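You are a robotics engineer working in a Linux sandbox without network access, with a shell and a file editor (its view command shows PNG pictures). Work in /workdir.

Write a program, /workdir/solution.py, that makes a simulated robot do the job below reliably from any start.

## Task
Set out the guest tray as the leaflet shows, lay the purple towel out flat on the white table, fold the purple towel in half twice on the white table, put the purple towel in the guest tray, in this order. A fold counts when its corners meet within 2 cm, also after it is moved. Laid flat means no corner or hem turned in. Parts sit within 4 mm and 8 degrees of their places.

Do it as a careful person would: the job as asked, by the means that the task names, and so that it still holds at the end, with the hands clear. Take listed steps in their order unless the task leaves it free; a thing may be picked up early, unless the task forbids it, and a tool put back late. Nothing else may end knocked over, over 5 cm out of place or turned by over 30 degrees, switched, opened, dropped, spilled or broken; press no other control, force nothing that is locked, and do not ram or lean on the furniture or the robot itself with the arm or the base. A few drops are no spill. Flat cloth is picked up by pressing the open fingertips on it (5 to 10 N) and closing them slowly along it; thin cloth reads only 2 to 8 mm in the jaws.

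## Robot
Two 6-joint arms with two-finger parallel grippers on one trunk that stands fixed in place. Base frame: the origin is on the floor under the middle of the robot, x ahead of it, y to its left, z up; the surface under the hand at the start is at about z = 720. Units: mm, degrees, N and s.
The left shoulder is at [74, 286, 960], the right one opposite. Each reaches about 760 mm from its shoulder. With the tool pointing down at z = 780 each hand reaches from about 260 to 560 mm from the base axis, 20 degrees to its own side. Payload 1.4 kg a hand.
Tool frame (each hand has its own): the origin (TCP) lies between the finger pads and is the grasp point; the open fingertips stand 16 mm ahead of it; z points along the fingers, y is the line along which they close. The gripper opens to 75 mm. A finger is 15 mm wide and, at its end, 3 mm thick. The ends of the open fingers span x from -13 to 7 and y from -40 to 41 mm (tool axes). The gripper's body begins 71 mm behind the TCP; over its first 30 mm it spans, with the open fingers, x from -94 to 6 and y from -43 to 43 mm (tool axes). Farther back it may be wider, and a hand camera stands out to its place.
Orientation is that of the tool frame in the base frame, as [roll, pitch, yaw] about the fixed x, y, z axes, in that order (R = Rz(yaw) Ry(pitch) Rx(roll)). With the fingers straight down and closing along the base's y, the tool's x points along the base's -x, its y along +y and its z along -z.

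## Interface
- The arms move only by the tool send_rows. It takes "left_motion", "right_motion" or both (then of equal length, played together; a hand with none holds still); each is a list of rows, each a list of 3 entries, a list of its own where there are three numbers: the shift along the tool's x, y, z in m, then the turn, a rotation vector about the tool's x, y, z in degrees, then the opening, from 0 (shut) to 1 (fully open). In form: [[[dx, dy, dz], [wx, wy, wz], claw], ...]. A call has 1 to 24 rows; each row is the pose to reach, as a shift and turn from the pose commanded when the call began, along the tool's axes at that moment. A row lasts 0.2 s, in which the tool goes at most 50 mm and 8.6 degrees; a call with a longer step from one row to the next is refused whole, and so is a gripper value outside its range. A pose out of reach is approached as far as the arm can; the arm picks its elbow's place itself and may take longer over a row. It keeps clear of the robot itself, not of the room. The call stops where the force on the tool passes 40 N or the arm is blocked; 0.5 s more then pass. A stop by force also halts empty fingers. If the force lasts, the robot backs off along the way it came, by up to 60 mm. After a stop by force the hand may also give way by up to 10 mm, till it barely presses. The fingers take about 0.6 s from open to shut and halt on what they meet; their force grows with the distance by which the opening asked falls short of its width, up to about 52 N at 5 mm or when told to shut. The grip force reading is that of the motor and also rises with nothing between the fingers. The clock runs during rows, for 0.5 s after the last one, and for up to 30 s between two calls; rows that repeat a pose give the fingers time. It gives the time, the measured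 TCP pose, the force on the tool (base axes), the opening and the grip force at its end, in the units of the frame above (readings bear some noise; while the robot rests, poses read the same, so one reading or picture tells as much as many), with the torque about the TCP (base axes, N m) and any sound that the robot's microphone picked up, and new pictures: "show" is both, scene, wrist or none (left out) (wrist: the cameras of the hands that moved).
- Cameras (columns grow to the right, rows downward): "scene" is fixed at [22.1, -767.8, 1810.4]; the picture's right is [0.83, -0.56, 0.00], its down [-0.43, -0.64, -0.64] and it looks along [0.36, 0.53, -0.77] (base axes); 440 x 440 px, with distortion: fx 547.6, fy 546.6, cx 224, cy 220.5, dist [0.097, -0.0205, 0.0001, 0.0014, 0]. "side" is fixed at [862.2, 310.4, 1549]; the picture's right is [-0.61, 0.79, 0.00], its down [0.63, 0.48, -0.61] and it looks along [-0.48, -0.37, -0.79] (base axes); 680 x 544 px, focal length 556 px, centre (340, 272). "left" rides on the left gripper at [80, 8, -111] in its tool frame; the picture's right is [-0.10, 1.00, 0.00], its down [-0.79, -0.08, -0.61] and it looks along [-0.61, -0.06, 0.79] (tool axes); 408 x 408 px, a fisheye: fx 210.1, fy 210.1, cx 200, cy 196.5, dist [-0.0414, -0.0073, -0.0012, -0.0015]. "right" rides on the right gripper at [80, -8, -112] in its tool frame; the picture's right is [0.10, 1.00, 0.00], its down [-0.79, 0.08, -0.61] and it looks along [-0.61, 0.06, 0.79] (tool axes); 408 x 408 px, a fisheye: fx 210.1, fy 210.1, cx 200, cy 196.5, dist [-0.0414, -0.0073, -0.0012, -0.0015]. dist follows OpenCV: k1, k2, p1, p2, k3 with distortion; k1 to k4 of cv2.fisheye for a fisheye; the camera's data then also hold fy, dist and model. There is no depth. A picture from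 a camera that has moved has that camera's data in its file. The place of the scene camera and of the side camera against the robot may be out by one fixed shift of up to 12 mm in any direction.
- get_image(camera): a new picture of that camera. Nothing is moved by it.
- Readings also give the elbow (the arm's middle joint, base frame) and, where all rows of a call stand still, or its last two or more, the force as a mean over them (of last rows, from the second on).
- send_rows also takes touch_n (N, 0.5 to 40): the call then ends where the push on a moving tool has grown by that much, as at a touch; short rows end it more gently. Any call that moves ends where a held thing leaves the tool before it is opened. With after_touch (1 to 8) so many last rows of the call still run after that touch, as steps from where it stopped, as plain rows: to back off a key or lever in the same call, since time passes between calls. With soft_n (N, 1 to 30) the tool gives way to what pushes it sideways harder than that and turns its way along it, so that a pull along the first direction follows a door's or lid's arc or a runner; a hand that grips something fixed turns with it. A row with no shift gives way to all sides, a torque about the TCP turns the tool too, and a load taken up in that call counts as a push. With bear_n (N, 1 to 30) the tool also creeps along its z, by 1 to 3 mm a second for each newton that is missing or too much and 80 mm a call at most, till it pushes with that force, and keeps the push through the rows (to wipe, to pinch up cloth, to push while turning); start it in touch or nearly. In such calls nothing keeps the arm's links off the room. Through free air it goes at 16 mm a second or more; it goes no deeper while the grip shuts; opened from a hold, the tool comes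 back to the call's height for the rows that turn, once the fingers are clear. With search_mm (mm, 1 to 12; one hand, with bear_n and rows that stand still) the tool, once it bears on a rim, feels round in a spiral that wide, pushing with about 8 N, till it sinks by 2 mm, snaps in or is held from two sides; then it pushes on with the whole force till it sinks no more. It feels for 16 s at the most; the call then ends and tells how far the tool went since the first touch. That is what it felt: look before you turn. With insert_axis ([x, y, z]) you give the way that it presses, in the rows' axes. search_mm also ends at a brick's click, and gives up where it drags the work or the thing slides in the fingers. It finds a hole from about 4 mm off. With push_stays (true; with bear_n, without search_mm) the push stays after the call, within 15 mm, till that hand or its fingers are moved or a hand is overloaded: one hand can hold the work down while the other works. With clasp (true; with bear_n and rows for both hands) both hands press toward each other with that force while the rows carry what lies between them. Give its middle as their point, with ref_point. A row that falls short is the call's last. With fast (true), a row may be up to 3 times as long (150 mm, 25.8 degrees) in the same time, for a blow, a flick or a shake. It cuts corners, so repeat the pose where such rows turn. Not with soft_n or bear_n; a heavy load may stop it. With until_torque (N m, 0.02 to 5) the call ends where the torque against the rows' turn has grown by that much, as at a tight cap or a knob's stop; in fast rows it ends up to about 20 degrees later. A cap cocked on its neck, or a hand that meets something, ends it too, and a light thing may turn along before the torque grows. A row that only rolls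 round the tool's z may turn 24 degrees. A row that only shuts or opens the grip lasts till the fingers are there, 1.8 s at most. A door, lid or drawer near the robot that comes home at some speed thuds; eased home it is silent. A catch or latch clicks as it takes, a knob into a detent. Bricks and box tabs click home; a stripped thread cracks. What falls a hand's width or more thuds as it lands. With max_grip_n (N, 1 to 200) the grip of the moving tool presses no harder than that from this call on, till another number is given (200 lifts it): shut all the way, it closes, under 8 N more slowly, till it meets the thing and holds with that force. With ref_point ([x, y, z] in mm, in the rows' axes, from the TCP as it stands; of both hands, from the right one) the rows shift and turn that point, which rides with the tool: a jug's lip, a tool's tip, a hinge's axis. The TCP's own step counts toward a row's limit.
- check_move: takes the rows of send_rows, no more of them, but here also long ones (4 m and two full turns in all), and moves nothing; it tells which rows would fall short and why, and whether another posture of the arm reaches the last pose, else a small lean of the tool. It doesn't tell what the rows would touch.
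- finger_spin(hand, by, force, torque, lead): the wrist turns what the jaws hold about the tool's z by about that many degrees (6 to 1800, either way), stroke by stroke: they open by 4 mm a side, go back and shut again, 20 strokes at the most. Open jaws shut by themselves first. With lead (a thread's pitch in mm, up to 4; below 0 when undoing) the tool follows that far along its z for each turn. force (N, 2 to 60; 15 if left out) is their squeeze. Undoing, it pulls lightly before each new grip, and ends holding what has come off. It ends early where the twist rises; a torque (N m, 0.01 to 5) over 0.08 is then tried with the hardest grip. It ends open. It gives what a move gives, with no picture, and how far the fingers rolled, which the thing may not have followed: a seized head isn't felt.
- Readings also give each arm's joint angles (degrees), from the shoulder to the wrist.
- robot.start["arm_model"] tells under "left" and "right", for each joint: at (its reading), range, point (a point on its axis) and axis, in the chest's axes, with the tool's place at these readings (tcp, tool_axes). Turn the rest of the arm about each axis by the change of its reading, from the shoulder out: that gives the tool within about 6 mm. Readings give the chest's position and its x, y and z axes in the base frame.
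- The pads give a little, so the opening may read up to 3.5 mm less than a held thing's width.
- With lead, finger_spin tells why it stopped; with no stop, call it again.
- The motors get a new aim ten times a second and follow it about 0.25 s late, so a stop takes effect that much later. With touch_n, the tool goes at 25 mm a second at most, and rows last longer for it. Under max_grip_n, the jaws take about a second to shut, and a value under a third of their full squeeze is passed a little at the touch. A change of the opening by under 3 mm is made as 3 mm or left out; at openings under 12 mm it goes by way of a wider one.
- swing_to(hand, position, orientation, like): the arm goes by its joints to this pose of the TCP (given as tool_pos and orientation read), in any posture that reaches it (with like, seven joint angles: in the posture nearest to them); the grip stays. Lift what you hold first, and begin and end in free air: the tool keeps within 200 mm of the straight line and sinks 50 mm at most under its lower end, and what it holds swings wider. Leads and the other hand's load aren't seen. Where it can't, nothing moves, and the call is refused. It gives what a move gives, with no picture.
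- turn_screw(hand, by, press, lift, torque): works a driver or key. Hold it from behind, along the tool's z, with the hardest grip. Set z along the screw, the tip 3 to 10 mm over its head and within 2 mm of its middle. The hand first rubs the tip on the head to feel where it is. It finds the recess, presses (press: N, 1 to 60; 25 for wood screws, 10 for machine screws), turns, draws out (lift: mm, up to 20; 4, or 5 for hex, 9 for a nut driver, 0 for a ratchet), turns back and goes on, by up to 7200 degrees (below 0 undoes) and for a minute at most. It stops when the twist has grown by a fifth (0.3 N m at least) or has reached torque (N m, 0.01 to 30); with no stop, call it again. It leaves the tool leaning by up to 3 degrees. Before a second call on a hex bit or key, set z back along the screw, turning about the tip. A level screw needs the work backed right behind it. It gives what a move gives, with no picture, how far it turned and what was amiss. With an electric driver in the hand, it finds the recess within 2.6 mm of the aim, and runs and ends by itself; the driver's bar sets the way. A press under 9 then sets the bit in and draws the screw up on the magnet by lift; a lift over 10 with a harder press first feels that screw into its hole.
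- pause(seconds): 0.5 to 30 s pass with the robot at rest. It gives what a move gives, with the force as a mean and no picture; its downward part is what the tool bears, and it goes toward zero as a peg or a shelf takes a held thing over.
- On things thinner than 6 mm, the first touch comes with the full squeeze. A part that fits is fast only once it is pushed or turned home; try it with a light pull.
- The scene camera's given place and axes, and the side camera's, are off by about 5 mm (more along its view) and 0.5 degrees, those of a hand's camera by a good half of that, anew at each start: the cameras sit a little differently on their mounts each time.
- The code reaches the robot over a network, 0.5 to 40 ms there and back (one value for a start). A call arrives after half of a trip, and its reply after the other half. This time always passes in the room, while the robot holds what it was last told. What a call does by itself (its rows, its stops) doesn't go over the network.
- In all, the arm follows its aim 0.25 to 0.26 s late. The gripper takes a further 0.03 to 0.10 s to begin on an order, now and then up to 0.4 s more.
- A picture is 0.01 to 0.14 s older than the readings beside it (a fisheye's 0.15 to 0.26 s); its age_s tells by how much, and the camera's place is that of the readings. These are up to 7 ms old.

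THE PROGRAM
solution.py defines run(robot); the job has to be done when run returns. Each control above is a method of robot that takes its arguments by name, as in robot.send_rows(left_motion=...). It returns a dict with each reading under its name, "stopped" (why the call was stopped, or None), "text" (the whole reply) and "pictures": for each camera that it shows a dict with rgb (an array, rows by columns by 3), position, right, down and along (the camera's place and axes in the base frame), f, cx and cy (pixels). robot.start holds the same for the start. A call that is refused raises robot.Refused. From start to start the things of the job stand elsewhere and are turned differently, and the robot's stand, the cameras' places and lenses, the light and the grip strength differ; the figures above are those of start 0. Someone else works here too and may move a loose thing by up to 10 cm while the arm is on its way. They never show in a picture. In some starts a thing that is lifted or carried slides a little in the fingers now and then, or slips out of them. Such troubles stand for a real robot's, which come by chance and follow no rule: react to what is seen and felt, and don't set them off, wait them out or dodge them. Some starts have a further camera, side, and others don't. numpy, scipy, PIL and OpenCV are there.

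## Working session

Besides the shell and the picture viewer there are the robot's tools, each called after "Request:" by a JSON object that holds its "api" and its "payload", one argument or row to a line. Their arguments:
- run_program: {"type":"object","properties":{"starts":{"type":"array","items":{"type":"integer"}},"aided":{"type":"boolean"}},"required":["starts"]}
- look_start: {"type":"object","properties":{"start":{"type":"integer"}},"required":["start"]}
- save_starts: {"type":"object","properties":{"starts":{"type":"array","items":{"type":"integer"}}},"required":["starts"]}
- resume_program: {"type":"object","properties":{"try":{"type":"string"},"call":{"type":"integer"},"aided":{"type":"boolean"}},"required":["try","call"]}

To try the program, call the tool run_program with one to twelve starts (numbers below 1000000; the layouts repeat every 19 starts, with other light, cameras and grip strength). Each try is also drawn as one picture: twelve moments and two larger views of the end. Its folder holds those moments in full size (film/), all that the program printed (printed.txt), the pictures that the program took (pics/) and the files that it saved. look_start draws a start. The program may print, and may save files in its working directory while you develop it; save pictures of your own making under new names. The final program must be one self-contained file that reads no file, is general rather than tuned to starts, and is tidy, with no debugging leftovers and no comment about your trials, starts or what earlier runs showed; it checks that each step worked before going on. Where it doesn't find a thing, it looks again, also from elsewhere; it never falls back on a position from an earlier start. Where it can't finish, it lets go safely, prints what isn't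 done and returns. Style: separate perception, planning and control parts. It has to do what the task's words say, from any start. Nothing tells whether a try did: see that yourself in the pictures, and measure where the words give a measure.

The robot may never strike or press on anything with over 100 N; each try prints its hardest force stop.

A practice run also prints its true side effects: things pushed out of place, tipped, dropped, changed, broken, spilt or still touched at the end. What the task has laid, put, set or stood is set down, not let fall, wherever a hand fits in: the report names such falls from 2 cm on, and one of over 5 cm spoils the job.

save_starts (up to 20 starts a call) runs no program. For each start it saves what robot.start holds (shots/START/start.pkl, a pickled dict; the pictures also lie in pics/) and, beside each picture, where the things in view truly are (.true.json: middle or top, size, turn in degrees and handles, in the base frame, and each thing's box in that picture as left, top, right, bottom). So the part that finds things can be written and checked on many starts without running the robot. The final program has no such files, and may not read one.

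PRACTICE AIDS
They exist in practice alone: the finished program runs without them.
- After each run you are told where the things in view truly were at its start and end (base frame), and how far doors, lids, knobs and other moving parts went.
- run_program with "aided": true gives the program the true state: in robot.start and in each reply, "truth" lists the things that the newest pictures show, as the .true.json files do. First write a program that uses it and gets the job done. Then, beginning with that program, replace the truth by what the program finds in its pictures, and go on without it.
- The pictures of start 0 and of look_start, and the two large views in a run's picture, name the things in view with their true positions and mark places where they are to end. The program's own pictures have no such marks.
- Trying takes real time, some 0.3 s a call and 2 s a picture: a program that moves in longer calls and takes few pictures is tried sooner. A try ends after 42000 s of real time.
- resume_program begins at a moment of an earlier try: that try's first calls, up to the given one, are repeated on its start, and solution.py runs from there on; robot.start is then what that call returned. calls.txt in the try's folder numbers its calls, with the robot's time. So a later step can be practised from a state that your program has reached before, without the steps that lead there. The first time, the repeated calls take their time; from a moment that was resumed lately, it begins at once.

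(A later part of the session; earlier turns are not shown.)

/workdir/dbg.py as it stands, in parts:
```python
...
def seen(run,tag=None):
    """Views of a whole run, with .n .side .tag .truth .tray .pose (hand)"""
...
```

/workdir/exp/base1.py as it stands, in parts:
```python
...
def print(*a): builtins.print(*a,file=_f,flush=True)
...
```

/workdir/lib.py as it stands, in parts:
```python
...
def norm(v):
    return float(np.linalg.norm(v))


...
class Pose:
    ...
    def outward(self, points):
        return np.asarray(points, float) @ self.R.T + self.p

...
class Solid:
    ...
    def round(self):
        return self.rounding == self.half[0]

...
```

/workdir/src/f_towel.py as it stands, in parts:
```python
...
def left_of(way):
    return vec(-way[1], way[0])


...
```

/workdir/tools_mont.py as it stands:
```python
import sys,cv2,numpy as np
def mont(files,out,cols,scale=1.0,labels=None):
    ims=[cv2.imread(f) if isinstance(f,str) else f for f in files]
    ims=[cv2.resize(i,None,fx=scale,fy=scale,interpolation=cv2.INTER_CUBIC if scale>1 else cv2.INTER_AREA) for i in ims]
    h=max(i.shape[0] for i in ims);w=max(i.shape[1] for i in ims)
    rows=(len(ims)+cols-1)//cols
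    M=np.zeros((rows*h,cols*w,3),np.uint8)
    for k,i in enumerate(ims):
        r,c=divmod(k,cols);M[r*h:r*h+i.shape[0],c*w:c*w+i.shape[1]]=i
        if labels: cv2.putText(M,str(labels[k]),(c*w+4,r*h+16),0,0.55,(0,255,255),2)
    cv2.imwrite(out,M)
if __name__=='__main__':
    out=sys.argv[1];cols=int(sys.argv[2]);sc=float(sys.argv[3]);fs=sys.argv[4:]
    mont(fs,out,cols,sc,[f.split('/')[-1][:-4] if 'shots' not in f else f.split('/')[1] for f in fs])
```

```bash
cd /workdir; cat src/i_towel_plan.py
```

```text
# =============================================================================
# Planning: the towel
# =============================================================================


def turned(way, degrees):
    return turn([0, 0, degrees])[:2, :2] @ way


class Workplace:
    """Where the towel is worked on: left of the board, clear of the robot, in reach of both hands."""

    def __init__(self, board):
        self.board_side = board.p[1] + BOARD_HALF[1]
        self.right = float(np.clip(20.0, self.board_side + 45, self.board_side + 100))
        self.middle = self.right + TOWEL_WIDTH / 2
        self.near = max(240.0, board.p[0] - BOARD_HALF[0] - 10)
        self.far = 682.0
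        self.turned = vec(428.0, self.middle - 20)
        self.right_hand_far = self.board_side < 25
        self.stacked = vec(self.near + (115 if self.right_hand_far else 130), max(self.board_side + 118, 75.0))
        self.stacked_heading = -15.0 if self.right_hand_far else 15.0
        self.viewpoints = {1: (340, 520), 2: (350, 480), 4: (405,)}
        self.bounds = vec(130.0, self.board_side - 120), vec(800.0, self.board_side + 520)


class Pull:
    """Fingertips pressed on the cloth draw it along. They begin at `start`, and each leg adds stations."""

    def __init__(self, start, yaw):
        self.stations = [(start, yaw)]

    def by(self, shift, swing=0.0):
        start, yaw = self.stations[-1]
        count = math.ceil(max(norm(shift) / 45, abs(swing) / 12))
        self.stations += [(start + shift * k / count, yaw + swing * k / count) for k in range(1, count + 1)]
        return self

    def around(self, lever, swing):
        """Swings about the point that lies `lever` from the fingers."""
        start, yaw = self.stations[-1]
        for angle in np.linspace(0, swing, math.ceil(abs(swing) / 12) + 1)[1:]:
            self.stations.append((start + lever - turned(lever, angle), yaw + angle))
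        return self

    def poses(self, model, z):
        poses = []
        for place, yaw in self.stations:
            clear_of_body = min(0.0, (place[0] - 295) * 0.3) * max(0.0, math.cos(math.radians(yaw)))
            poses.append(tips_level_at(model, at_height(place, z), yaw, clear_of_body))
        return poses

    def room(self, model):
        return min(model.room(pose) for pose in self.poses(model, TABLE))


def flattening_pulls(towel, place):
    """Pulls that take the towel further toward lying flat in its place, the best first; none once it does."""
    far, near = (towel.far_right + towel.far_left) / 2, (towel.near_right + towel.near_left) / 2
    far_way = -left_of(unit(towel.far_left - towel.far_right))
    near_way = -left_of(unit(towel.near_left - towel.near_right))
    slack = TOWEL_LENGTH - towel.lengths
    misplaced = (min(towel.near_right[0], towel.near_left[0]) < 218 or towel.near_right[0] > place.near + 75
                 or abs(heading(near_way)) > 14 or not -30 < near[1] - place.middle < 45)
    if slack.max() < 14 and not misplaced:
        return []
    ends = [(far - far_way * 22, far_way, vec(place.far - 22, place.middle + 10)),
            (near + near_way * 22, near_way, vec(place.near + 10, place.middle))]
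    to_place = [Pull(start, heading(way)).by(end - start, -heading(way)) for start, way, end in ends[0 if place.far - far[0] > 30 else 1:]]
    if slack.min() > 40 or misplaced:
        return to_place
    side = towel.left * (1 if slack[1] > slack[0] else -1)
    pulls = []
    for aside in (80, 40):
        for corners, way, limit in (((towel.near_right, towel.near_left), -towel.ahead, place.near + 10),
                                    ((towel.far_right, towel.far_left), towel.ahead, place.far - 22)):
            along = unit(corners[1] - corners[0]) * np.sign(side @ towel.left)
            start = (corners[0] + corners[1]) / 2 + along * aside - way * 22
            length = min(slack.max() + 25, (limit - start[0]) / way[0])
            pulls += [(length * share + aside / 4, Pull(start, heading(towel.ahead)).by(way * length * share))
                      for share in (1.0, 0.7) if length * share > 15]
    return [pull for _, pull in sorted(pulls, key=lambda pull: -pull[0])] + to_place


def tow(towel, swing, target):
    """The pull that turns the towel by `swing` and takes its middle nearest to the target.

    Drawn by one edge, the cloth follows like a trailer: it stays flat, and turns about a point beyond its middle.
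    The pressed hand trails its aim, which counts in a pull that is nearly straight.
    """
    choices = []
    for way, half in zip((towel.ahead, towel.left, -towel.ahead, -towel.left), np.tile(towel.half, 2)):
        hitch = half - 30
        if hitch < 55 and abs(swing) > 20:
            continue
        pivot = 0.32 * norm(towel.half) ** 2 / hitch
        rest = target - towel.middle - pivot * (turned(way, swing) - way)
        drawn = way * np.clip(rest @ way, 0, 140)
        lag = way * (15.0 if abs(swing) < 15 and norm(drawn) > 4 else 0.0)
        yaw = wrap(heading(way) + swing / 2 + 20, 180) - 20 - swing / 2
        choices.append((norm(rest - drawn), Pull(towel.middle + way * hitch, yaw).by(drawn + lag).around(-way * (hitch + pivot), swing)))
    return min(choices, key=lambda choice: choice[0])[1]


def next_turn(towel, place, leeway):
    """The pull that takes the doubled towel further toward lying with its hems on the right; None once it does."""
    across_stripes = towel.ahead if towel.hems[0] else towel.left
    swing = -45 - wrap(heading(across_stripes) + 45, 180)
    if abs(swing) > 65:
        return tow(towel, swing / 2, towel.middle + vec(38 if swing < 0 else -5, 90))
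    off = towel.middle - place.turned
    near = min(towel.near_left[0], towel.near_right[0])
    if max(abs(swing) - 14, 262 - near, off[0] - 50, abs(off[1]) - 38) < leeway:
        return None
    return tow(towel, swing, place.turned)


def next_stack_turn(towel, place, leeway):
    """The pull that takes the folded towel further toward lying with its hems farthest; None once it does."""
    across_stripes = towel.ahead if towel.hems[0] else towel.left
    swing = 45 - wrap(heading(across_stripes) - place.stacked_heading + 45, 180)
    if abs(swing) > 50:
        return tow(towel, swing / 2, place.stacked + vec(25, 25))
    off = towel.middle - place.stacked
    if max(abs(swing) - 9, abs(off[0] - 7) - 18, abs(off[1] - 3) - 19) < leeway:
        return None
    return tow(towel, swing, place.stacked)


@dataclass(eq=False)
class End:
    """A corner of the towel beside which a hand pinches, and how the hand stands there."""

    arm: object
    corner: np.ndarray
    flank: int              # 1 for a corner on the left, -1 on the right
    yaw: float
    lean: float
    inset: float            # from the corner along the edge to the fingers
    least: float            # the opening at which the fingers hold every layer
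    tilt: float = 0.0       # lowers the finger that stands on the table
    tip_over: float = 0.0   # more tilt that keeps it there while the fingers shut
    inward: int = 1         # 1 at the near edge, -1 at the far one
    drift: float = 0.0      # how far to the left of its goal the corner is aimed
    short: float = 0.0      # how far before its goal the hand stops
    goal: np.ndarray = None
    pinched: Pose = None


class Edge:
    """The towel is pinched beside two corners: one finger stands on the table and one on the cloth, `bite`
    from the edge, and they shut on the tuck that rises between them."""

    def __init__(self, towel, layers, ends, bite, opening):
        self.layers, self.ends, self.bite, self.opening = layers, ends, bite, opening
        self.arms, self.hems, self.way = [end.arm for end in ends], towel.hems, towel.ahead
        self.top = TABLE + layers * LAYER
        self.follow, self.force, self.pace = opening / 4, 8.0, 8.0

    def side(self, end):
        return left_of(self.way) * end.flank

    def inward(self, end):
        return self.way * end.inward

    def yaw(self, end):
        return heading(self.way) + end.yaw

    def pinch_pose(self, end, shut=False):
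        middle = end.corner + self.inward(end) * (self.bite - self.opening / 2 + shut * self.follow) - self.side(end) * end.inset
        level = TABLE + 1 + 0.42 * self.opening * math.sin(math.radians(end.tilt))
        tilt = self.inward(end) * (end.tilt + shut * end.tip_over)
        return tips_level_at(end.arm.model, at_height(middle, level), self.yaw(end), end.lean, tilt)

    def shut_pose(self, end):
        """Where the hand goes while it shuts, from the height at which it has come to stand."""
        return self.pinch_pose(end, True).shifted(UP * (end.arm.stand.p[2] - self.pinch_pose(end).p[2]))


class Fold(Edge):
    """The near edge is lifted and laid over onto the far edge. Its tucks unroll the way that it is carried."""

    length = hover = line = None

    @property
    def free(self):
        return self.length / 2 - self.bite

    def raised(self, middle):
        """Poses that lift the edge and draw the rest of the cloth till its middle is near the fold's line."""
        middle = middle + self.way * (self.line - middle[0]) / self.way[0]
        span = norm(self.ends[0].arm.tip[:2] - self.ends[1].arm.tip[:2]) + sum(end.inset for end in self.ends)
        poses = {}
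        for end in self.ends:
            place = middle - self.way * 38 + self.side(end) * (span / 2 - end.inset)
            end.goal = place + self.way * (self.length / 2 + 38) + self.side(end) * end.inset
            high = tips_at(end.arm.model, at_height(place, TABLE + 1.42 * self.free - 19), self.yaw(end), end.lean)
            poses[end.arm] = [end.arm.pose.shifted(UP * 30), high]
        return poses

    def square_to_goals(self):
        self.way = left_of(unit(self.ends[0].goal - self.ends[1].goal))

    def to_go(self, end):
        return (end.goal - end.arm.tip[:2]) @ self.way

    def pose(self, end, short, height):
        place = end.goal - self.way * short - self.side(end) * end.inset + left_of(self.way) * end.drift
        return tips_at(end.arm.model, at_height(place, self.top + height), self.yaw(end), end.lean)

    def arc(self, end, slack=0.0):
        """Keeps the lifted cloth just slack enough that the fold doesn't roll beyond the middle."""
        heights = np.linspace(self.free, self.hover, 4)
        return [self.pose(end, height + self.bite + spare + slack, height) for height, spare in zip(heights, (22, 4, -8, -17))]


class FirstFold(Fold):
    """Hem onto hem. The upper layer becomes the inside of the second fold and has the shorter way round it,
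    so its right corner is laid a little inside the lower one."""

    length, hover, line = TOWEL_LENGTH, 58.0, 292.0

    def __init__(self, towel, left, right):
        super().__init__(towel, 1, [End(right, towel.near_right, -1, 90.0, 12.0, 30.0, 1.5, drift=18.0, short=-14.5),
                                    End(left, towel.near_left, 1, 90.0, 0.0, 20.0, 1.5, drift=-1.0, short=-12.0)], 30.0, 48.0)

    def shortfall(self, end, stripe):
        """By how much the hovering hem would miss its goal: by the hand's place, and by the stripe behind it."""
        by_hand = self.to_go(end) - (43.0 if end.flank > 0 else 55.0)
        if stripe is None:
            return by_hand
        trust, bulge = (0.85, 7.0) if end.flank > 0 else (0.4, 3.0)
        return by_hand + trust * (stripe - 2 * STRIPE_PITCH - bulge - by_hand)


class SecondFold(Fold):
    """Across the doubled towel, whose hems lie on the right. The hands lean apart to fit beside each other, and
    the finger on the cloth stays where it is, so that it can't draw the upper layer over the lower one."""

    length, hover, line = TOWEL_WIDTH, 48.0, 312.0

    def __init__(self, towel, left, right):
        super().__init__(towel, 2, [End(right, towel.near_right, -1, 90.0, 25.0, 26.0, 5.0, tilt=8.0, drift=-2.0, short=39.0),
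                                    End(left, towel.near_left, 1, 90.0, -20.0, 26.0, 5.0, tilt=8.0, drift=-1.0, short=38.0)], 44.0, 62.0)
        self.follow = 29.0

    def arc(self, end, slack=0.0):
        return super().arc(end, slack + (3.0 if end.flank > 0 else 8.0))


class Carry(Edge):
    """The folded towel is pinched at both its ends beside its open side, and carried between the hands like a
    stretcher. Only its closed side hangs down, so the layers can't shift at the corners.

    It is lifted toward that side and set down away from it, so that what hangs always trails. The hands lean
    apart to keep one's wrist clear of the other's forearm; the right one stands up again beside the bottles.
    """

    INSET, TILT = 42.0, 7.0
    HANGING = TOWEL_WIDTH / 2 - INSET
    FIRST_TOUCH, REST = -68.0, 72.0 - INSET

    def __init__(self, towel, place, bay, left, right):
        leans = ((12, 27, 8), (25, 35, 35)) if place.right_hand_far else ((28, 32, 8), (20, 25, 22))
        self.leans = dict(zip((right, left), leans))
        ends = [End(arm, towel.far_left, 1, yaw, self.leans[arm][0], self.INSET, 6.0, tilt=13.0, tip_over=15.0, inward=-1) if far else
                End(arm, towel.near_left, 1, yaw, self.leans[arm][0], self.INSET, 6.0, tilt=5.0 if arm is left else 9.0)
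                for arm, yaw, far in ((right, 90.0, place.right_hand_far), (left, -90.0, not place.right_hand_far))]
        super().__init__(towel, 4, ends, 47.0, 60.0)
        self.follow = (self.opening - 12) * 0.45
        self.bay, self.span = bay, None
        self.hem_end = min(ends, key=lambda end: end.inward)

    def under_hems(self):
        end = self.hem_end
        return np.array([end.corner + self.inward(end) * u - self.side(end) * v for u in range(15, 50, 5) for v in range(8, 24, 5)])

    def held(self, end, point, yaw, lean, reach=tips_at):
        return reach(end.arm.model, point, yaw + end.yaw, lean, direction(yaw) * end.inward * self.TILT)

    def in_bay(self, end, along, height, spread=0.0):
        """The hand over the bay, from where the towel first touches (1) to where it rests (0)."""
        point = self.bay.outward((-end.inward * (self.span / 2 + spread), self.REST + along * (self.FIRST_TOUCH - self.REST), height))
        _, carrying, resting = self.leans[end.arm]
        return self.held(end, point, self.bay.yaw, resting + along * (carrying - resting), tips_at if along > 0.5 else tips_level_at)

    def way_over(self):
        tips = {end: end.pinched.outward(UP * FINGERTIP) for end in self.ends}
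        self.span = -sum(tip[:2] @ self.inward(end) for end, tip in tips.items())
        ways = {}
        for end in self.ends:
            lifts = [at_height(-self.side(end) * aside, up) * self.HANGING for aside, up in ((0.22, 0.55), (0.5, 0.85), (0.75, 1.2), (0.75, 1.65))]
            leans = np.linspace(lean_of(end.pinched), self.leans[end.arm][1], len(lifts))
            ways[end.arm] = [self.held(end, tips[end] + lift, heading(self.way), lean) for lift, lean in zip(lifts, leans)]
            ways[end.arm].append(self.in_bay(end, 1.0, 1.5 * self.HANGING))
        return ways

    def way_down(self):
        return {end.arm: [self.in_bay(end, along, up * self.HANGING) for along, up in ((1.0, 1.05), (0.62, 0.72), (0.25, 0.4), (0.0, 0.2))]
                for end in self.ends}

    def at_rest(self, spread=0.0):
        return {end.arm: self.in_bay(end, 0.0, 7.0, spread) for end in self.ends}


def at_level(pose, z):
    return Pose(at_height(pose.p, z), pose.R)
```

```bash
cd /workdir; cat src/m_towel.py
```

```text
# =============================================================================
# The job: the towel
# =============================================================================

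PULL_PRESS = 5.0
TOUCH_PRESS = 2.0
PRESSED_LAYER = 3.0


class TowelWork:
    """The left hand looks at the towel and draws it over the table; both hands fold and carry it.

    `towel` is its outline as it was last seen.
    """

    def __init__(self, body, scene):
        self.body, self.scene = body, scene
        self.left, self.right = body.left, body.right
        self.towel = None

    def place(self):
        return Workplace(self.scene.board)

    # The steps

    def lay_flat(self):
        trace("variant", self.place.board_side)  #dev
        self.park_right()
        for _ in range(8):
            self.survey(1)
            pulls = flattening_pulls(self.towel, self.place)
            if not pulls:
                return
            self.draw(next((pull for pull in pulls if pull.room(self.left.model) > 3), pulls[-1]), 1)
        raise Trouble("the towel doesn't lie flat")

    def fold_twice(self):
        self.stage("FLAT")  #dev
        self.fold(FirstFold, TOWEL_LENGTH / 2, TOWEL_WIDTH)
        self.stage("FOLD1")  #dev
        self.turn(next_turn, 2)
        self.stage("TURNED")  #dev
        self.fold(SecondFold, TOWEL_WIDTH / 2, TOWEL_LENGTH / 2)

    def put_in_tray(self):
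        self.stage("FOLD2")  #dev
        self.turn(next_stack_turn, 4)
        self.stage("STACKED")  #dev
        carry = self.take_edge(lambda: Carry(self.towel, self.place, self.bay, self.left, self.right))
        self.note("held")  #dev
        self.go(carry.way_over(), stride=22, swing=6, dwell=2)
        self.note("over")  #dev
        self.go(carry.way_down(), stride=14, swing=5, dwell=1)
        self.note("down")  #dev
        self.press(carry.at_rest(), PULL_PRESS)
        self.spread(carry.at_rest(carry.follow), carry.opening)
        self.rise(carry.arms, 110)
        self.scene.bay_taken = True
        self.part_hands()
        self.stage("END")  #dev
        self.check_bay()

    def let_go(self):
        """Lowers what the fingers still have, opens them, and takes the hands up."""
        arms = [self.left, self.right]
        holding = [arm for arm in arms if arm.aim.opening == 0 and arm.width > 1.5]
        if holding:
            self.body.shift(holding, UP * (TRAY_TOP - min(arm.tip[2] for arm in holding)), touch_n=8.0)
            self.body.jaws(holding, 50)
        for arm in arms:
            arm.move(Pose(np.maximum(arm.pose.p, (300, -np.inf, 880)), arm.pose.R), stride=20, press=0)

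    # Looking

    @property
    def bay(self):
        return self.scene.tray @ Pose(at_height(BAY, TRAY_FLOOR))

    def survey(self, layers):
        """The left hand looks at the towel from above; once more from higher up if need be."""
        arm, views = self.left, []
        for z, sideways in ((930, 0), (990, 50), (990, -50)):
            for x in sorted(self.place.viewpoints[layers], key=lambda x: abs(x - arm.pose.p[0])):
                y = self.place.middle + (30 if layers < 2 else 0) + sideways
                self.go({arm: [in_reach(arm.model, (x, y, z), 0.0)]}, opening=0, dwell=2)
                views.append(self.scene.look(arm))
            self.towel = find_towel(ClothSight(*views), TABLE + layers * LAYER, *self.place.bounds)
            if self.towel is not None:
                trace("survey", self.towel.corners.astype(int).tolist(), self.towel.lengths, self.towel.widths, truth=True)  #dev
                return
        raise Trouble("the towel isn't found")

    def find_corners(self, edge, ends):
        """Each hand looks closely at the corner that it is to pinch; tells whether any was seen."""
        seen = False
        for end in ends:
            corner = ClothSight(end.arm.picture()).corner(end.corner, -edge.inward(end), edge.side(end), edge.top, 22.0, edge.hems)
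            trace("corner", end.corner, corner, truth=True)  #dev
            if corner is not None:
                end.corner, seen = corner, True
        return seen

    def find_hems(self, carry):
        end = carry.hem_end
        middle = end.corner - carry.side(end) * end.inset
        beyond = ClothSight(end.arm.picture()).hems_beyond(middle, carry.way, carry.top)
        trace("hems", end.corner, beyond and round(beyond, 1), truth=True)  #dev
        end.corner = end.corner + carry.way * (beyond or 0.0)

    def find_goals(self, fold, reach):
        """Each hand looks at the corner that its own is to meet; gives what they saw."""
        sights = {}
        for end in fold.ends:
            sights[end] = ClothSight(end.arm.picture())
            corner = sights[end].corner(end.goal, fold.way, fold.side(end), fold.top, reach, fold.hems)
            trace("goal", end.goal, corner, truth=end is fold.ends[-1])  #dev
            if corner is not None:
                end.goal = corner
        fold.square_to_goals()
        return sights

    def check_bay(self):
        arm, bay = self.right, self.bay
        self.go({arm: [in_reach(arm.model, bay.outward((30, -20, 190)), 20.0)]}, opening=0, dwell=2)
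        towel = find_towel(ClothSight(self.scene.look(arm)), TRAY_FLOOR + 4 * LAYER, bay.p[:2] - 190, bay.p[:2] + 190)
        towel and trace("bay", towel.corners - bay.p[:2], towel.lengths, towel.widths)  #dev
        if towel is None or (np.abs(towel.corners - bay.p[:2]) > BAY_HALF + 15).any():
            raise Trouble("the towel isn't seen to lie in its bay")

    # Moving

    def go(self, goals, **options):
        ended = self.body.move(goals, **options)
        if ended and not ("out of reach" in ended and all(norm(arm.pose.p - own[-1].p) < 12 for arm, own in goals.items())):
            raise Trouble(f"a move ended early ({ended})")
        return ended

    def rise(self, arms, height, **options):
        self.go({arm: [arm.stand.shifted(UP * height)] for arm in arms}, **options)

    def park_right(self):
        arm = self.right
        back = arm.pose.p + at_height(unit((arm.model.base - arm.pose.p)[:2]) * 30, 0)
        up = in_reach(arm.model, at_height(back, max(back[2], 890)), swing_of(arm.model, arm.pose))
        self.go({arm: [up] + way_between(arm.model, up, in_reach(arm.model, (330, self.place.board_side - 190, 920), 50.0))})

    def part_hands(self):
        left, right = self.left, self.right
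        self.go({left: [in_reach(left.model, left.pose.p + vec(0, 140, 30), -90.0, 25.0)],
                 right: [in_reach(right.model, right.pose.p + vec(0, -50, 30), 90.0, 15.0)]})
        self.go({left: [in_reach(left.model, (330, self.place.board_side + 240, 930), 0.0)]})

    def press(self, poses, force):
        """Sets the fingertips down lightly at these poses, and then presses with about this force."""
        self.go({arm: [pose] for arm, pose in poses.items()}, rows=3, dwell=1, press=TOUCH_PRESS)
        trace("touched", *[(arm.tip, arm.force) for arm in poses])  #dev
        for _ in range(3):
            ended = self.go({arm: [at_level(pose, arm.pose.p[2] - 1)] for arm, pose in poses.items()}, rows=2, press=force)
            trace("pressed", *[(arm.tip, arm.force) for arm in poses])  #dev
            if ended or all(abs(arm.force[2] - force) < 2.5 or abs(arm.pose.p[2] - 1 - arm.stand.p[2]) < 1 for arm in poses):
                return

    # Drawing the towel over the table

    def draw(self, pull, layers):
        arm = self.left
        touch = pull.poses(arm.model, TABLE + 2 * layers)[0]
        self.go({arm: [touch.shifted(UP * 70), touch.shifted(UP * 14)]}, opening=FULL_OPENING)
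        self.press({arm: touch}, PULL_PRESS)
        z = TABLE + 2 * layers + arm.stand.p[2] - touch.p[2]
        ended = arm.move(*pull.poses(arm.model, z)[1:], stride=20, swing=4, dwell=1)
        trace("drawn", *[(s[0], round(s[1])) for s in (pull.stations[0], pull.stations[-1])], arm.tip, arm.force, "z", round(z))  #dev
        self.rise([arm], 12 if ended else 6, rows=2, press=0)
        self.rise([arm], 50)

    def turn(self, next_pull, layers):
        for leeway in (0, 0, 0, 0, 2, 4, 7, 10, 14):
            pull = next_pull(self.towel, self.place, leeway)
            if pull is None:
                return
            self.draw(pull, layers)
            self.survey(layers)
        raise Trouble("the towel doesn't come round")

    # Pinching

    def take_edge(self, plan):
        """Pinches the edge that plan() gives, wherever the towel is by then, and gives that edge."""
        edge = self.come_to(plan())
        if edge.layers < 4 and not self.find_corners(edge, edge.ends):
            self.rise(edge.arms, 60)
            self.park_right()
            self.survey(edge.layers)
            edge = self.come_to(plan())
            self.find_corners(edge, edge.ends)
        if edge.layers == 1:
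            self.feel_table(edge)
        if edge.layers == 4:
            self.find_hems(edge)
        ends = edge.ends
        for _ in range(6):
            self.stand_on(edge, ends, edge.force)
            self.pinch(edge, ends)
            ends = [end for end in ends if end.arm.width < end.least]
            if not ends and edge.layers == 4 and self.leaves_a_layer(edge):
                ends = [edge.hem_end]
            if not ends:
                return edge
            self.rise([end.arm for end in ends], -3, rows=2, press=PULL_PRESS)
            self.spread({end.arm: edge.pinch_pose(end) for end in ends}, edge.opening)
            if edge.layers < 4:
                self.find_corners(edge, ends)
            elif edge.hem_end in ends:
                self.find_hems(edge)
            for end in ends:
                end.tilt = min(end.tilt + 3, 19.0)
        raise Trouble("the towel's edge isn't in the fingers")

    def come_to(self, edge):
        for end in reversed(edge.ends):
            self.go({end.arm: [edge.pinch_pose(end).shifted(UP * 80)]}, opening=edge.opening)
        self.go({end.arm: [edge.pinch_pose(end).shifted(UP * 30)] for end in edge.ends}, dwell=2)
        return edge

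    def stand_on(self, edge, ends, force):
        poses = {end.arm: edge.pinch_pose(end) for end in ends}
        self.go({arm: [pose.shifted(UP * 12)] for arm, pose in poses.items()}, rows=2)
        self.body.settle({arm: pose.shifted(UP * 12) for arm, pose in poses.items()}, tolerance=2.0, tries=1)
        self.press(poses, force)

    def feel_table(self, edge):
        """The cameras see the corners aslant, so they place them well only once the hands have felt how high they are."""
        self.stand_on(edge, edge.ends, edge.force)
        for arm in edge.arms:
            trace("touch", arm.side, round(arm.tip[2], 1), arm.force)  #dev
            if arm.force[2] > 4:
                arm.learn_touch(TABLE + PRESSED_LAYER)
        self.rise(edge.arms, 7, rows=2, press=0)
        self.go({end.arm: [edge.pinch_pose(end).shifted(UP * 30)] for end in edge.ends}, dwell=2)
        self.find_corners(edge, edge.ends)

    def leaves_a_layer(self, carry):
        """Lifts a little to see if one of the hems stays on the table; if so, the others are laid back on it."""
        self.go({arm: way[:1] for arm, way in carry.way_over().items()}, stride=15, swing=6, dwell=2)
        share = np.nanmean(np.r_[ClothSight(self.left.picture()).purple(carry.under_hems(), TABLE + LAYER), 0.0])
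        trace("peeled", round(share * 100), carry.hem_end.arm.width, truth=True)  #dev
        if share < 0.35 and carry.hem_end.arm.width >= carry.hem_end.least:
            return False
        self.go({end.arm: [end.pinched] for end in carry.ends}, stride=15, swing=6, dwell=1)
        return True

    def pinch(self, edge, ends):
        """Shuts the pressed fingertips slowly along the cloth."""
        goals = {end.arm: [edge.shut_pose(end)] for end in ends}
        for _ in range(3):
            rows = max(2, round(max(arm.aim.opening for arm in goals) / edge.pace))
            if not self.body.move(goals, rows=rows, dwell=1, opening=0, press=edge.force):
                break
            for arm in goals:
                arm.aim.opening = arm.width
        trace("pinched", *[(arm.tip, arm.force, arm.width) for arm in goals])  #dev
        self.body.shift(list(goals), UP * 4, rows=2, opening=0, press=0)
        for end in ends:
            end.pinched = end.arm.pose

    def spread(self, poses, opening):
        """Undoes a pinch: the fingers open while they press, back to where they stood, and rise."""
        self.go({arm: [at_level(pose, arm.stand.p[2])] for arm, pose in poses.items()}, rows=7, dwell=1, opening=opening)
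        trace("spread", *[(arm.tip, arm.force) for arm in poses])  #dev
        self.rise(list(poses), 7, rows=2, press=0)
        self.go({arm: [pose.shifted(UP * 32)] for arm, pose in poses.items()}, dwell=2)

    # Folding

    def fold(self, kind, length, width):
        """Makes a fold of this kind, after which the towel has to be about so long and wide."""
        fold = self.take_edge(lambda: kind(self.towel, self.left, self.right))
        self.go(fold.raised(self.towel.middle), stride=24, swing=6, dwell=2)
        self.find_goals(fold, 45.0)
        self.go({end.arm: fold.arc(end) for end in fold.ends}, stride=22, swing=6, dwell=2)
        sights = self.find_goals(fold, 26.0)
        if kind is FirstFold:
            self.line_up_stripes(fold, sights)
        lows = {end.arm: fold.pose(end, end.short, 15.5) for end in fold.ends}
        self.go({arm: [pose] for arm, pose in lows.items()}, rows=3, dwell=2)
        self.body.settle(lows, tolerance=2.0, tries=1)
        trace("low", *[(arm.pose.p - pose.p) for arm, pose in lows.items()])  #dev
        self.unroll(fold)
        self.park_right()
        self.survey(2 * fold.layers)
        if np.abs(np.r_[self.towel.lengths - length, self.towel.widths - width]).max() > 45:
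            raise Trouble("the towel isn't folded in half")

    def line_up_stripes(self, fold, sights):
        """Draws the hovering hem on till the stripes of its layer are nearly over those of the lower one."""
        for tries_left in (2, 1, 0):
            missing = {end: fold.shortfall(end, self.stripe_distance(fold, end, sights[end])) for end in fold.ends}
            trace("short", *[(round(missing[end], 1), round(fold.to_go(end))) for end in fold.ends])  #dev
            short = {end: fold.to_go(end) - np.clip(missing[end], -8, 20) for end in fold.ends}
            if max(missing.values()) < 8 or not tries_left:
                break
            self.go({end.arm: [fold.pose(end, short[end] + max(3.0, -missing[end]), fold.hover)] for end in fold.ends}, rows=2, dwell=1)
            sights = self.find_goals(fold, 14.0)
        for end in fold.ends:
            end.short += short[end]

    def stripe_distance(self, fold, end, sight):
        """From the goal to the upper layer's second stripe behind its hem; the fold's loop tells which one that is."""
        inside = end.goal - fold.side(end) * 45
        loop = sight.edge(inside - fold.way * fold.length / 2, -fold.way, 60.0, fold.top + 3, 30.0)
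        expected = 2 * STRIPE_PITCH + (1.6 * (4 - loop.beyond(inside) - fold.length / 2) if loop else 15)
        stripe = sight.stripe(inside - fold.way * expected, fold.way, 60.0, fold.top + 6, 24.0)
        return stripe and stripe.beyond(inside)

    def unroll(self, fold):
        """Opens the fingers with the trailing one at rest, then lets that one sweep the tuck open."""
        self.go({arm: [arm.pose.shifted(at_height(fold.way * 22, 4))] for arm in fold.arms}, rows=4, dwell=1, opening=44)
        self.go({arm: [arm.pose.shifted(at_height(fold.way * 15, up)) for up in (22, 110)] for arm in fold.arms}, stride=20)
    def note(self, tag):  #dev
        L, R = self.left, self.right; L.picture(); trace(tag, R.tip, R.width, L.tip, L.width, L.force, R.force, truth=True)  #dev
    def stage(self, tag):  #dev
        REC[0].towel(tag); tag in ('FLAT', 'FOLD1', 'TURNED', 'FOLD2', 'STACKED') and REC[0].state(self.body, self.scene)  #dev
```

```bash
cd /workdir; cat > t122.py <<'EOF'
from dbg import *
import sys,re,glob
run0=sys.argv[1]
rows={}
for d in sorted(glob.glob(f'runs/{run0}_start*')):
    run=d[5:];out=open(f'{d}/out.txt').read().split('\n')
    V={v.n:v for v in seen(run) if v.side=='right'}
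    name=None
    for i,l in enumerate(out):
        m=re.match(r'#(\d+) .*? (TRIAL|FINAL) (\w+)',l)
        if m: name=m[3];kind=m[2];k0=i;n0=int(m[1])
        if 'pinched' in l and name: last=l;ip=i
        m=re.match(r'#(\d+) .*LIFTED',l)
        if m:
            n=int(m[1]);v=V[max(k for k in V if k<=n)];v0=V[max(k for k in V if k<=n0)]
            C=np.array(v.truth['purple towel']['own_corners']);H=v.hand
            T=np.array(v0.truth['purple towel']['own_corners'])
            way=(T[1]-T[0])[:2];way/=np.linalg.norm(way);b0=(T[3]-T[0])[:2]@way;u0=-(T[3]-T[0])[:2]@left_of(way)
            loc=(C-H.outward((0,0,16)))@H.R
            w=re.findall(r'\] (\S+) \|',last+' |')
            rows.setdefault(name,[]).append((run[-3:],'b %3.0f u %3.0f'%(b0,u0),'w',re.findall(r'\] (\d+\.?\d*)',last),'c0',loc[0].round().astype(int),'c3',loc[3].round().astype(int)))
for k,r in rows.items():
    print(k)
    for x in r: print('  ',*x)
EOF
python t122.py 048; python t45.py 048; sed -n '/TRIAL/,$p' runs/048_start172/out.txt | cut -c1-220 | head -70
```

```text
strip
   171 b   5 u  -5 w ['4.4', '3.7'] c0 [36 56 36] c3 [23 24  4]
   175 b  11 u  -5 w ['5.4', '6.9'] c0 [20 16 -9] c3 [  2   3 -31]
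   176 b  16 u  -3 w ['4.1', '3.8'] c0 [ 21  18 -17] c3 [ 12   3 -21]
   178 b   5 u  -3 w ['3.4', '4.2'] c0 [27 66 37] c3 [24 19  0]
   179 b  36 u   2 w ['6.8', '4.7'] c0 [ 18  11 -15] c3 [ 20  -7 -19]
   180 b  10 u  -3 w ['8.7', '3.6'] c0 [33 19  5] c3 [ 19  15 -13]
big
   171 b  29 u   9 w ['7.1', '8.8'] c0 [ 20   8 -10] c3 [ 28   4 -30]
   172 b  11 u  -3 w ['6.9', '8.5'] c0 [17  6 -5] c3 [  3   2 -33]
   175 b  16 u   2 w ['8.4', '7.8'] c0 [ 20  14 -16] c3 [ 12   0 -36]
   176 b  28 u  -9 w ['6.4', '8.7'] c0 [  6   3 -21] c3 [  3   0 -18]
   177 b  16 u   3 w ['7.8', '8.2'] c0 [18  6 -5] c3 [ 10  -1 -36]
   179 b  37 u   3 w ['8.6', '8.3'] c0 [ 14   6 -14] c3 [ 19  -7 -20]
   180 b  10 u  -0 w ['11.6', '8.1'] c0 [13  7 -9] c3 [  4  10 -32]
   182 b  13 u   0 w ['7.7', '8.6'] c0 [18  6 -6] c3 [  9   0 -35]
flat
   171 b  27 u  17 w ['8.2', '8.8'] c0 [6 5 5] c3 [ 17   5 -16]
   172 b  18 u  -5 w ['7.0', '8.2'] c0 [22  8 -7] c3 [  8   0 -18]
   173 b  16 u   2 w ['7.1', '11.1'] c0 [21  7 -5] c3 [ 15  -1 -23]
   175 b  22 u   4 w ['7.5', '8.4'] c0 [ 13   7 -14] c3 [ 14  -2 -18]
   176 b  18 u -10 w ['6.7', '8.7'] c0 [ 22  10 -17] c3 [  8   0 -24]
   177 b  16 u  -1 w ['7.4', '4.6'] c0 [27 10 -9] c3 [ 14   1 -25]
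   178 b   8 u  -3 w ['7.4', '6.8'] c0 [23  7 -6] c3 [  3   3 -32]
   180 b   6 u   4 w ['10.8', '7.9'] c0 [21 12 -9] c3 [  2   7 -34]
   182 b   7 u  -2 w ['7.0', '12.8'] c0 [ 24  12 -12] c3 [  8   0 -41]
inset
   171 b  33 u  14 w ['6.8', '8.8'] c0 [25 14 -8] c3 [ 41   4 -21]
   172 b  18 u  -9 w ['7.2', '7.2'] c0 [ 24  14 -19] c3 [  9   1 -32]
   173 b  13 u  -4 w ['7.5', '6.6'] c0 [30 15 -9] c3 [ 19  -5 -34]
   174 b  11 u  -5 w ['7.1', '7.2'] c0 [ 32  13 -10] c3 [ 17  -6 -34]
   176 b  29 u  -6 w ['6.4', '7.8'] c0 [ 30  11 -17] c3 [ 17  -4 -24]
   177 b  11 u  -3 w ['7.2', '7.8'] c0 [ 33  19 -13] c3 [ 20  -4 -35]
   178 b  -1 u  -6 w ['8.4', '8.6'] c0 [ 24  16 -18] c3 [  7   3 -41]
   179 b  17 u  -0 w ['7.6', '8.6'] c0 [26 15 -8] c3 [ 19  -4 -27]
   182 b   3 u  -3 w ['7.7', '5.4'] c0 [ 23  15 -16] c3 [ 12  -2 -43]
slow
   172 b   0 u  -7 w ['7.4', '6.1'] c0 [ 24   8 -13] c3 [ -8   0 -46]
   173 b  20 u   2 w ['8.0', '11.7'] c0 [21  8 -6] c3 [ 15   0 -23]
   174 b  10 u  -6 w ['7.0', '9.7'] c0 [21  9 -8] c3 [ 16   4 -21]
   175 b  14 u   3 w ['6.9', '8.7'] c0 [17 10 -3] c3 [  5   2 -28]
   177 b  15 u  -9 w ['6.2', '8.2'] c0 [24  7 -6] c3 [  8   0 -19]
   178 b   6 u  -1 w ['6.4', '11.4'] c0 [22  7 -8] c3 [  3   4 -33]
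   179 b  18 u   0 w ['7.9', '11.9'] c0 [19  7 -5] c3 [ 12   0 -19]
   180 b  13 u   6 w ['6.3', '9.4'] c0 [  3   4 -15] c3 [  6   4 -28]
   182 b   4 u  -2 w ['7.0', '4.5'] c0 [21  6 -7] c3 [  4   1 -34]
(u hemward, v outward, z) bottom to top
171 w4.1/7.1 1:[3,-13,6|-4,6,15] w4.4/3.7,7.1/8.8,8.2/8.8,6.8/8.8,5.4/9.5 F[1,-5,6|17,-33,12|-9,-40,18]=41 S[0,-3,6|27,-31,12|7,-41,19]=42 w7.1/8.2 E[-4,-3,6|18,-40,0|2,-45,17]=45
172 w6.7/7.0 1:[0,-4,6|-2,13,12] D the towel's edge isn't in the fingers
173 w4.1/2.7 1:[1,-6,6|1,16,12] commanded pose is now the measured one)
174 w8.2/2.8 1:[-2,-1,6|-3,12,13] commanded pose is now the measured one)
175 w3.9/3.0 1:[1,-1,6|3,14,14] w6.9/8.7,5.4/6.9,8.4/7.8,7.5/8.4,8.1/8.1 F[-1,4,5|-1,6,11|4,-2,20]=9 S[-2,5,5|-2,8,11|2,0,20]=9 w12.6/11.4 E[-4,7,4|-7,12,10|0,6,15]=14
176 w6.1/5.5 1:[-1,-3,6|-3,18,13] w4.1/3.8,6.4/8.7,6.7/8.7,6.4/7.8,6.7/8.7 F[-4,5,5|-4,14,10|4,6,20]=15 S[-4,6,5|-4,17,9|4,5,21]=17 w10.4/9.0 E[1,6,6|0,17,17|4,15,29]=17
177 w7.0/3.0 1:[9,-5,4|2,16,14] D the towel's edge isn't in the fingers
178 w5.6/5.6 1:[1,-2,6|-3,8,13] w7.4/6.8,8.4/8.6,6.4/11.4,3.4/4.2,7.0/8.0 F[0,-5,6|-2,-5,13|-21,-7,26]=22 S[2,-3,6|-14,0,13|-17,-18,25]=25 w8.6/11.4 E[-5,-5,7|-12,1,16|-28,-11,24]=30
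179 w4.0/2.9 1:[3,-5,6|1,17,13] w7.6/8.6,7.9/11.9,6.8/4.7,8.6/8.3,8.3/8.3 F[-1,3,5|4,8,10|9,-8,29]=17 S[-1,5,5|4,10,10|10,-5,26]=16 w12.2/13.0 E[-6,4,5|0,11,10|7,4,20]=13
180 w8.5/2.8 1:[2,-5,5|6,14,12] w6.3/9.4,8.7/3.6,11.6/8.1,10.8/7.9,10.1/8.3 F[-3,3,5|-1,15,16|5,-4,25]=20 S[-3,4,5|-3,16,16|5,-3,18]=21 w8.4/8.9 E[-2,10,0|4,30,2|5,18,14]=30
181 w6.5/5.8 1:[2,-1,5|-4,13,14] commanded pose is now the measured one)
182 w8.6/2.9 1:[0,-3,6|1,14,16] D the towel's edge isn't in the fingers
#108 t=160 w=838 TRIAL big TRUE [[306,75,726],[577,107,723],[573,106,729],[317,79,739]] 0.51
#111 t=163 w=870 touched [319,99,729] [0,-2,7] | [307,262,727] [0,0,3] |
#112 t=164 w=895 pressed [318,99,727] [-2,-3,12] | [307,263,725] [0,1,8] |
#113 t=165 w=913 pressed [318,99,727] [0,-1,14] | [307,263,725] [-1,0,8] |
#114 t=168 w=965 pinched [340,110,727] [-3,-3,12] 6.9 | [322,261,724] [-2,1,10] 8.5 |
#117 t=170 w=995 LIFTED TRUE [[348,88,766],[564,101,723],[564,103,729],[349,89,798]] 0.42
#120 t=175 w=1043 spread [332,106,731] [2,3,2] | [324,265,727] [3,0,4] |
#124 t=178 w=1060 corner [304,74] [309,67] TRUE [[308,66,728],[575,105,723],[574,106,729],[325,74,734]] 0.5
#125 t=178 w=1061 corner [286,285] [287,270] TRUE [[308,66,728],[575,105,723],[574,106,729],[325,74,734]] 0.5
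#125 t=178 w=1061 TRIAL flat TRUE [[308,66,728],[575,105,723],[574,106,729],[325,74,734]] 0.5
#128 t=182 w=1084 touched [323,93,728] [-2,-1,5] | [306,246,725] [-1,0,4] |
#129 t=182 w=1094 pressed [323,93,726] [-1,0,11] | [305,246,723] [0,2,11] |
#130 t=183 w=1104 pressed [323,93,726] [-2,-1,13] | [305,246,723] [-2,3,14] |
#131 t=187 w=1149 pinched [340,98,727] [-3,-2,12] 7.0 | [325,244,725] [-3,2,13] 8.2 |
#134 t=189 w=1187 LIFTED TRUE [[343,74,767],[574,105,723],[573,106,729],[349,83,783]] 0.43
#137 t=194 w=1364 spread [332,96,729] [2,3,2] | [314,247,725] [2,-2,3] |
#141 t=197 w=1405 corner [309,67] [324,59] TRUE [[325,56,728],[579,107,723],[578,108,729],[341,68,739]] 0.5
#142 t=197 w=1406 corner [287,270] [281,268] TRUE [[325,56,728],[579,107,723],[578,108,729],[341,68,739]] 0.5
#142 t=197 w=1406 TRIAL inset TRUE [[325,56,728],[579,107,723],[578,108,729],[341,68,739]] 0.5
#145 t=200 w=1435 touched [336,96,729] [-1,0,6] | [299,244,727] [-2,3,11] |
#146 t=201 w=1450 pressed [335,95,728] [1,0,12] | [299,245,725] [-2,6,17] |
#147 t=202 w=1466 pressed [335,95,727] [-2,-2,12] | [299,245,725] [-2,5,17] |
#148 t=205 w=1523 pinched [351,100,728] [-4,-2,11] 7.2 | [316,239,725] [-2,2,10] 7.2 |
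#151 t=208 w=1563 LIFTED TRUE [[353,69,776],[578,112,723],[577,114,729],[363,78,795]] 0.43
#154 t=212 w=1622 spread [344,92,731] [3,2,2] | [315,246,728] [3,-2,2] |
#158 t=215 w=1649 corner [324,59] [322,62] TRUE [[314,56,725],[572,104,723],[572,106,729],[313,63,757]] 0.5
#159 t=215 w=1650 corner [281,268] [278,261] TRUE [[314,56,725],[572,104,723],[572,106,729],[313,63,757]] 0.5
#159 t=215 w=1650 TRIAL slow TRUE [[314,56,725],[572,104,723],[572,106,729],[313,63,757]] 0.5
#162 t=218 w=1671 touched [332,86,730] [0,-1,5] | [290,237,728] [-1,1,6] |
#163 t=219 w=1684 pressed [331,86,729] [-1,-1,10] | [289,237,726] [1,4,9] |
#164 t=224 w=1755 pinched [347,91,727] [-4,-3,10] 7.4 | [305,234,726] [-3,1,7] 6.1 |
#167 t=227 w=1806 LIFTED TRUE [[356,64,778],[563,102,723],[564,104,729],[356,79,823]] 0.42
#170 t=231 w=1877 spread [341,90,731] [3,2,3] | [289,237,728] [2,0,1] |
#173 t=234 w=1899 FINAL strip
#174 t=234 w=1900 corner [322,62] [305,65] TRUE [[321,49,724],[565,102,723],[566,104,729],[315,60,749]] 0.5
#175 t=234 w=1901 corner [278,261] [266,257] TRUE [[321,49,724],[565,102,723],[566,104,729],[315,60,749]] 0.5
#177 t=237 w=1926 touched [332,94,732] [-2,-2,4] | [300,232,729] [-1,3,11] |
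#178 t=238 w=1941 pressed [331,94,731] [1,0,9] | [300,232,728] [2,1,8] |
#179 t=240 w=1980 pinched [327,94,729] [-4,-2,11] 0.0 | [298,231,727] [-2,2,10] 3.8 |
#182 t=244 w=2029 spread [344,99,733] [1,0,7] | [308,237,730] [2,-2,4] |
#185 t=247 w=2051 corner [305,65] [305,71] TRUE [[316,49,726],[567,109,723],[568,114,729],[321,57,736]] 0.49
#186 t=247 w=2052 corner [266,257] [263,248] TRUE [[316,49,726],[567,109,723],[568,114,729],[321,57,736]] 0.49
#189 t=250 w=2089 touched [333,101,733] [-1,-2,7] | [295,221,730] [-1,2,10] |
#190 t=251 w=2104 pressed [332,100,732] [0,-1,8] | [295,221,730] [1,1,8] |
#191 t=254 w=2145 pinched [329,99,728] [-4,-2,11] 0.0 | [293,221,728] [-2,1,10] 3.8 |
#194 t=258 w=2210 spread [348,105,734] [1,0,6] | [307,227,731] [2,-1,3] |
#197 t=260 w=2238 corner [305,71] [319,66] TRUE [[331,49,726],[568,114,723],[567,121,729],[331,56,732]] 0.48
#198 t=260 w=2239 corner [263,248] [255,249] TRUE [[331,49,726],[568,114,723],[567,121,729],[331,56,732]] 0.48
#201 t=264 w=2273 touched [348,96,734] [-2,-2,7] | [289,223,732] [-1,2,8] |
#202 t=265 w=2286 pressed [347,96,733] [-1,-1,10] | [289,225,732] [2,-1,3] |
#203 t=267 w=2327 pinched [353,99,731] [-3,-1,11] 5.1 | [288,224,729] [-2,1,7] 3.0 |
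#206 t=271 w=2389 spread [298,228,733] [1,0,3] |
#209 t=274 w=2419 corner [255,249] [244,243] TRUE [[325,54,724],[566,116,723],[564,123,729],[335,65,732]] 0.46
#212 t=277 w=2456 touched [279,215,732] [-1,1,10] |
#213 t=278 w=2470 pressed [278,216,733] [1,-1,3] |
#214 t=281 w=2508 pinched [278,219,730] [-1,1,7] 3.4 |
#217 t=285 w=2569 spread [281,223,733] [1,0,2] |
#220 t=287 w=2598 corner [244,243] None TRUE [[326,54,725],[565,116,723],[563,124,729],[336,65,732]] 0.46
#222 t=290 w=2626 touched [279,214,733] [-2,3,10] |
#223 t=291 w=2637 pressed [278,215,733] [1,-1,4] |
#224 t=293 w=2670 pinched [282,216,729] [-1,1,10] 2.9 |
#227 t=298 w=2718 spread [288,222,735] [2,-1,3] |
#230 t=300 w=2743 corner [244,243] [233,236] TRUE [[326,54,725],[565,119,723],[563,127,729],[336,65,732]] 0.46
#232 t=303 w=2774 touched [268,206,735] [-1,2,9] |
#233 t=304 w=2783 pressed [265,209,735] [2,0,5] |
#234 t=306 w=2813 pinched [267,210,729] [-1,1,5] 0.0 |
#237 t=310 w=2858 spread [278,215,737] [2,-1,5] |
#240 t=313 w=2886 corner [233,236] [227,226] TRUE [[326,53,725],[565,119,723],[563,127,729],[336,64,732]] 0.46
#240 t=313 w=2886 STOPPED the towel's edge isn't in the fingers
#244 t=319 w=2911 DONE
```

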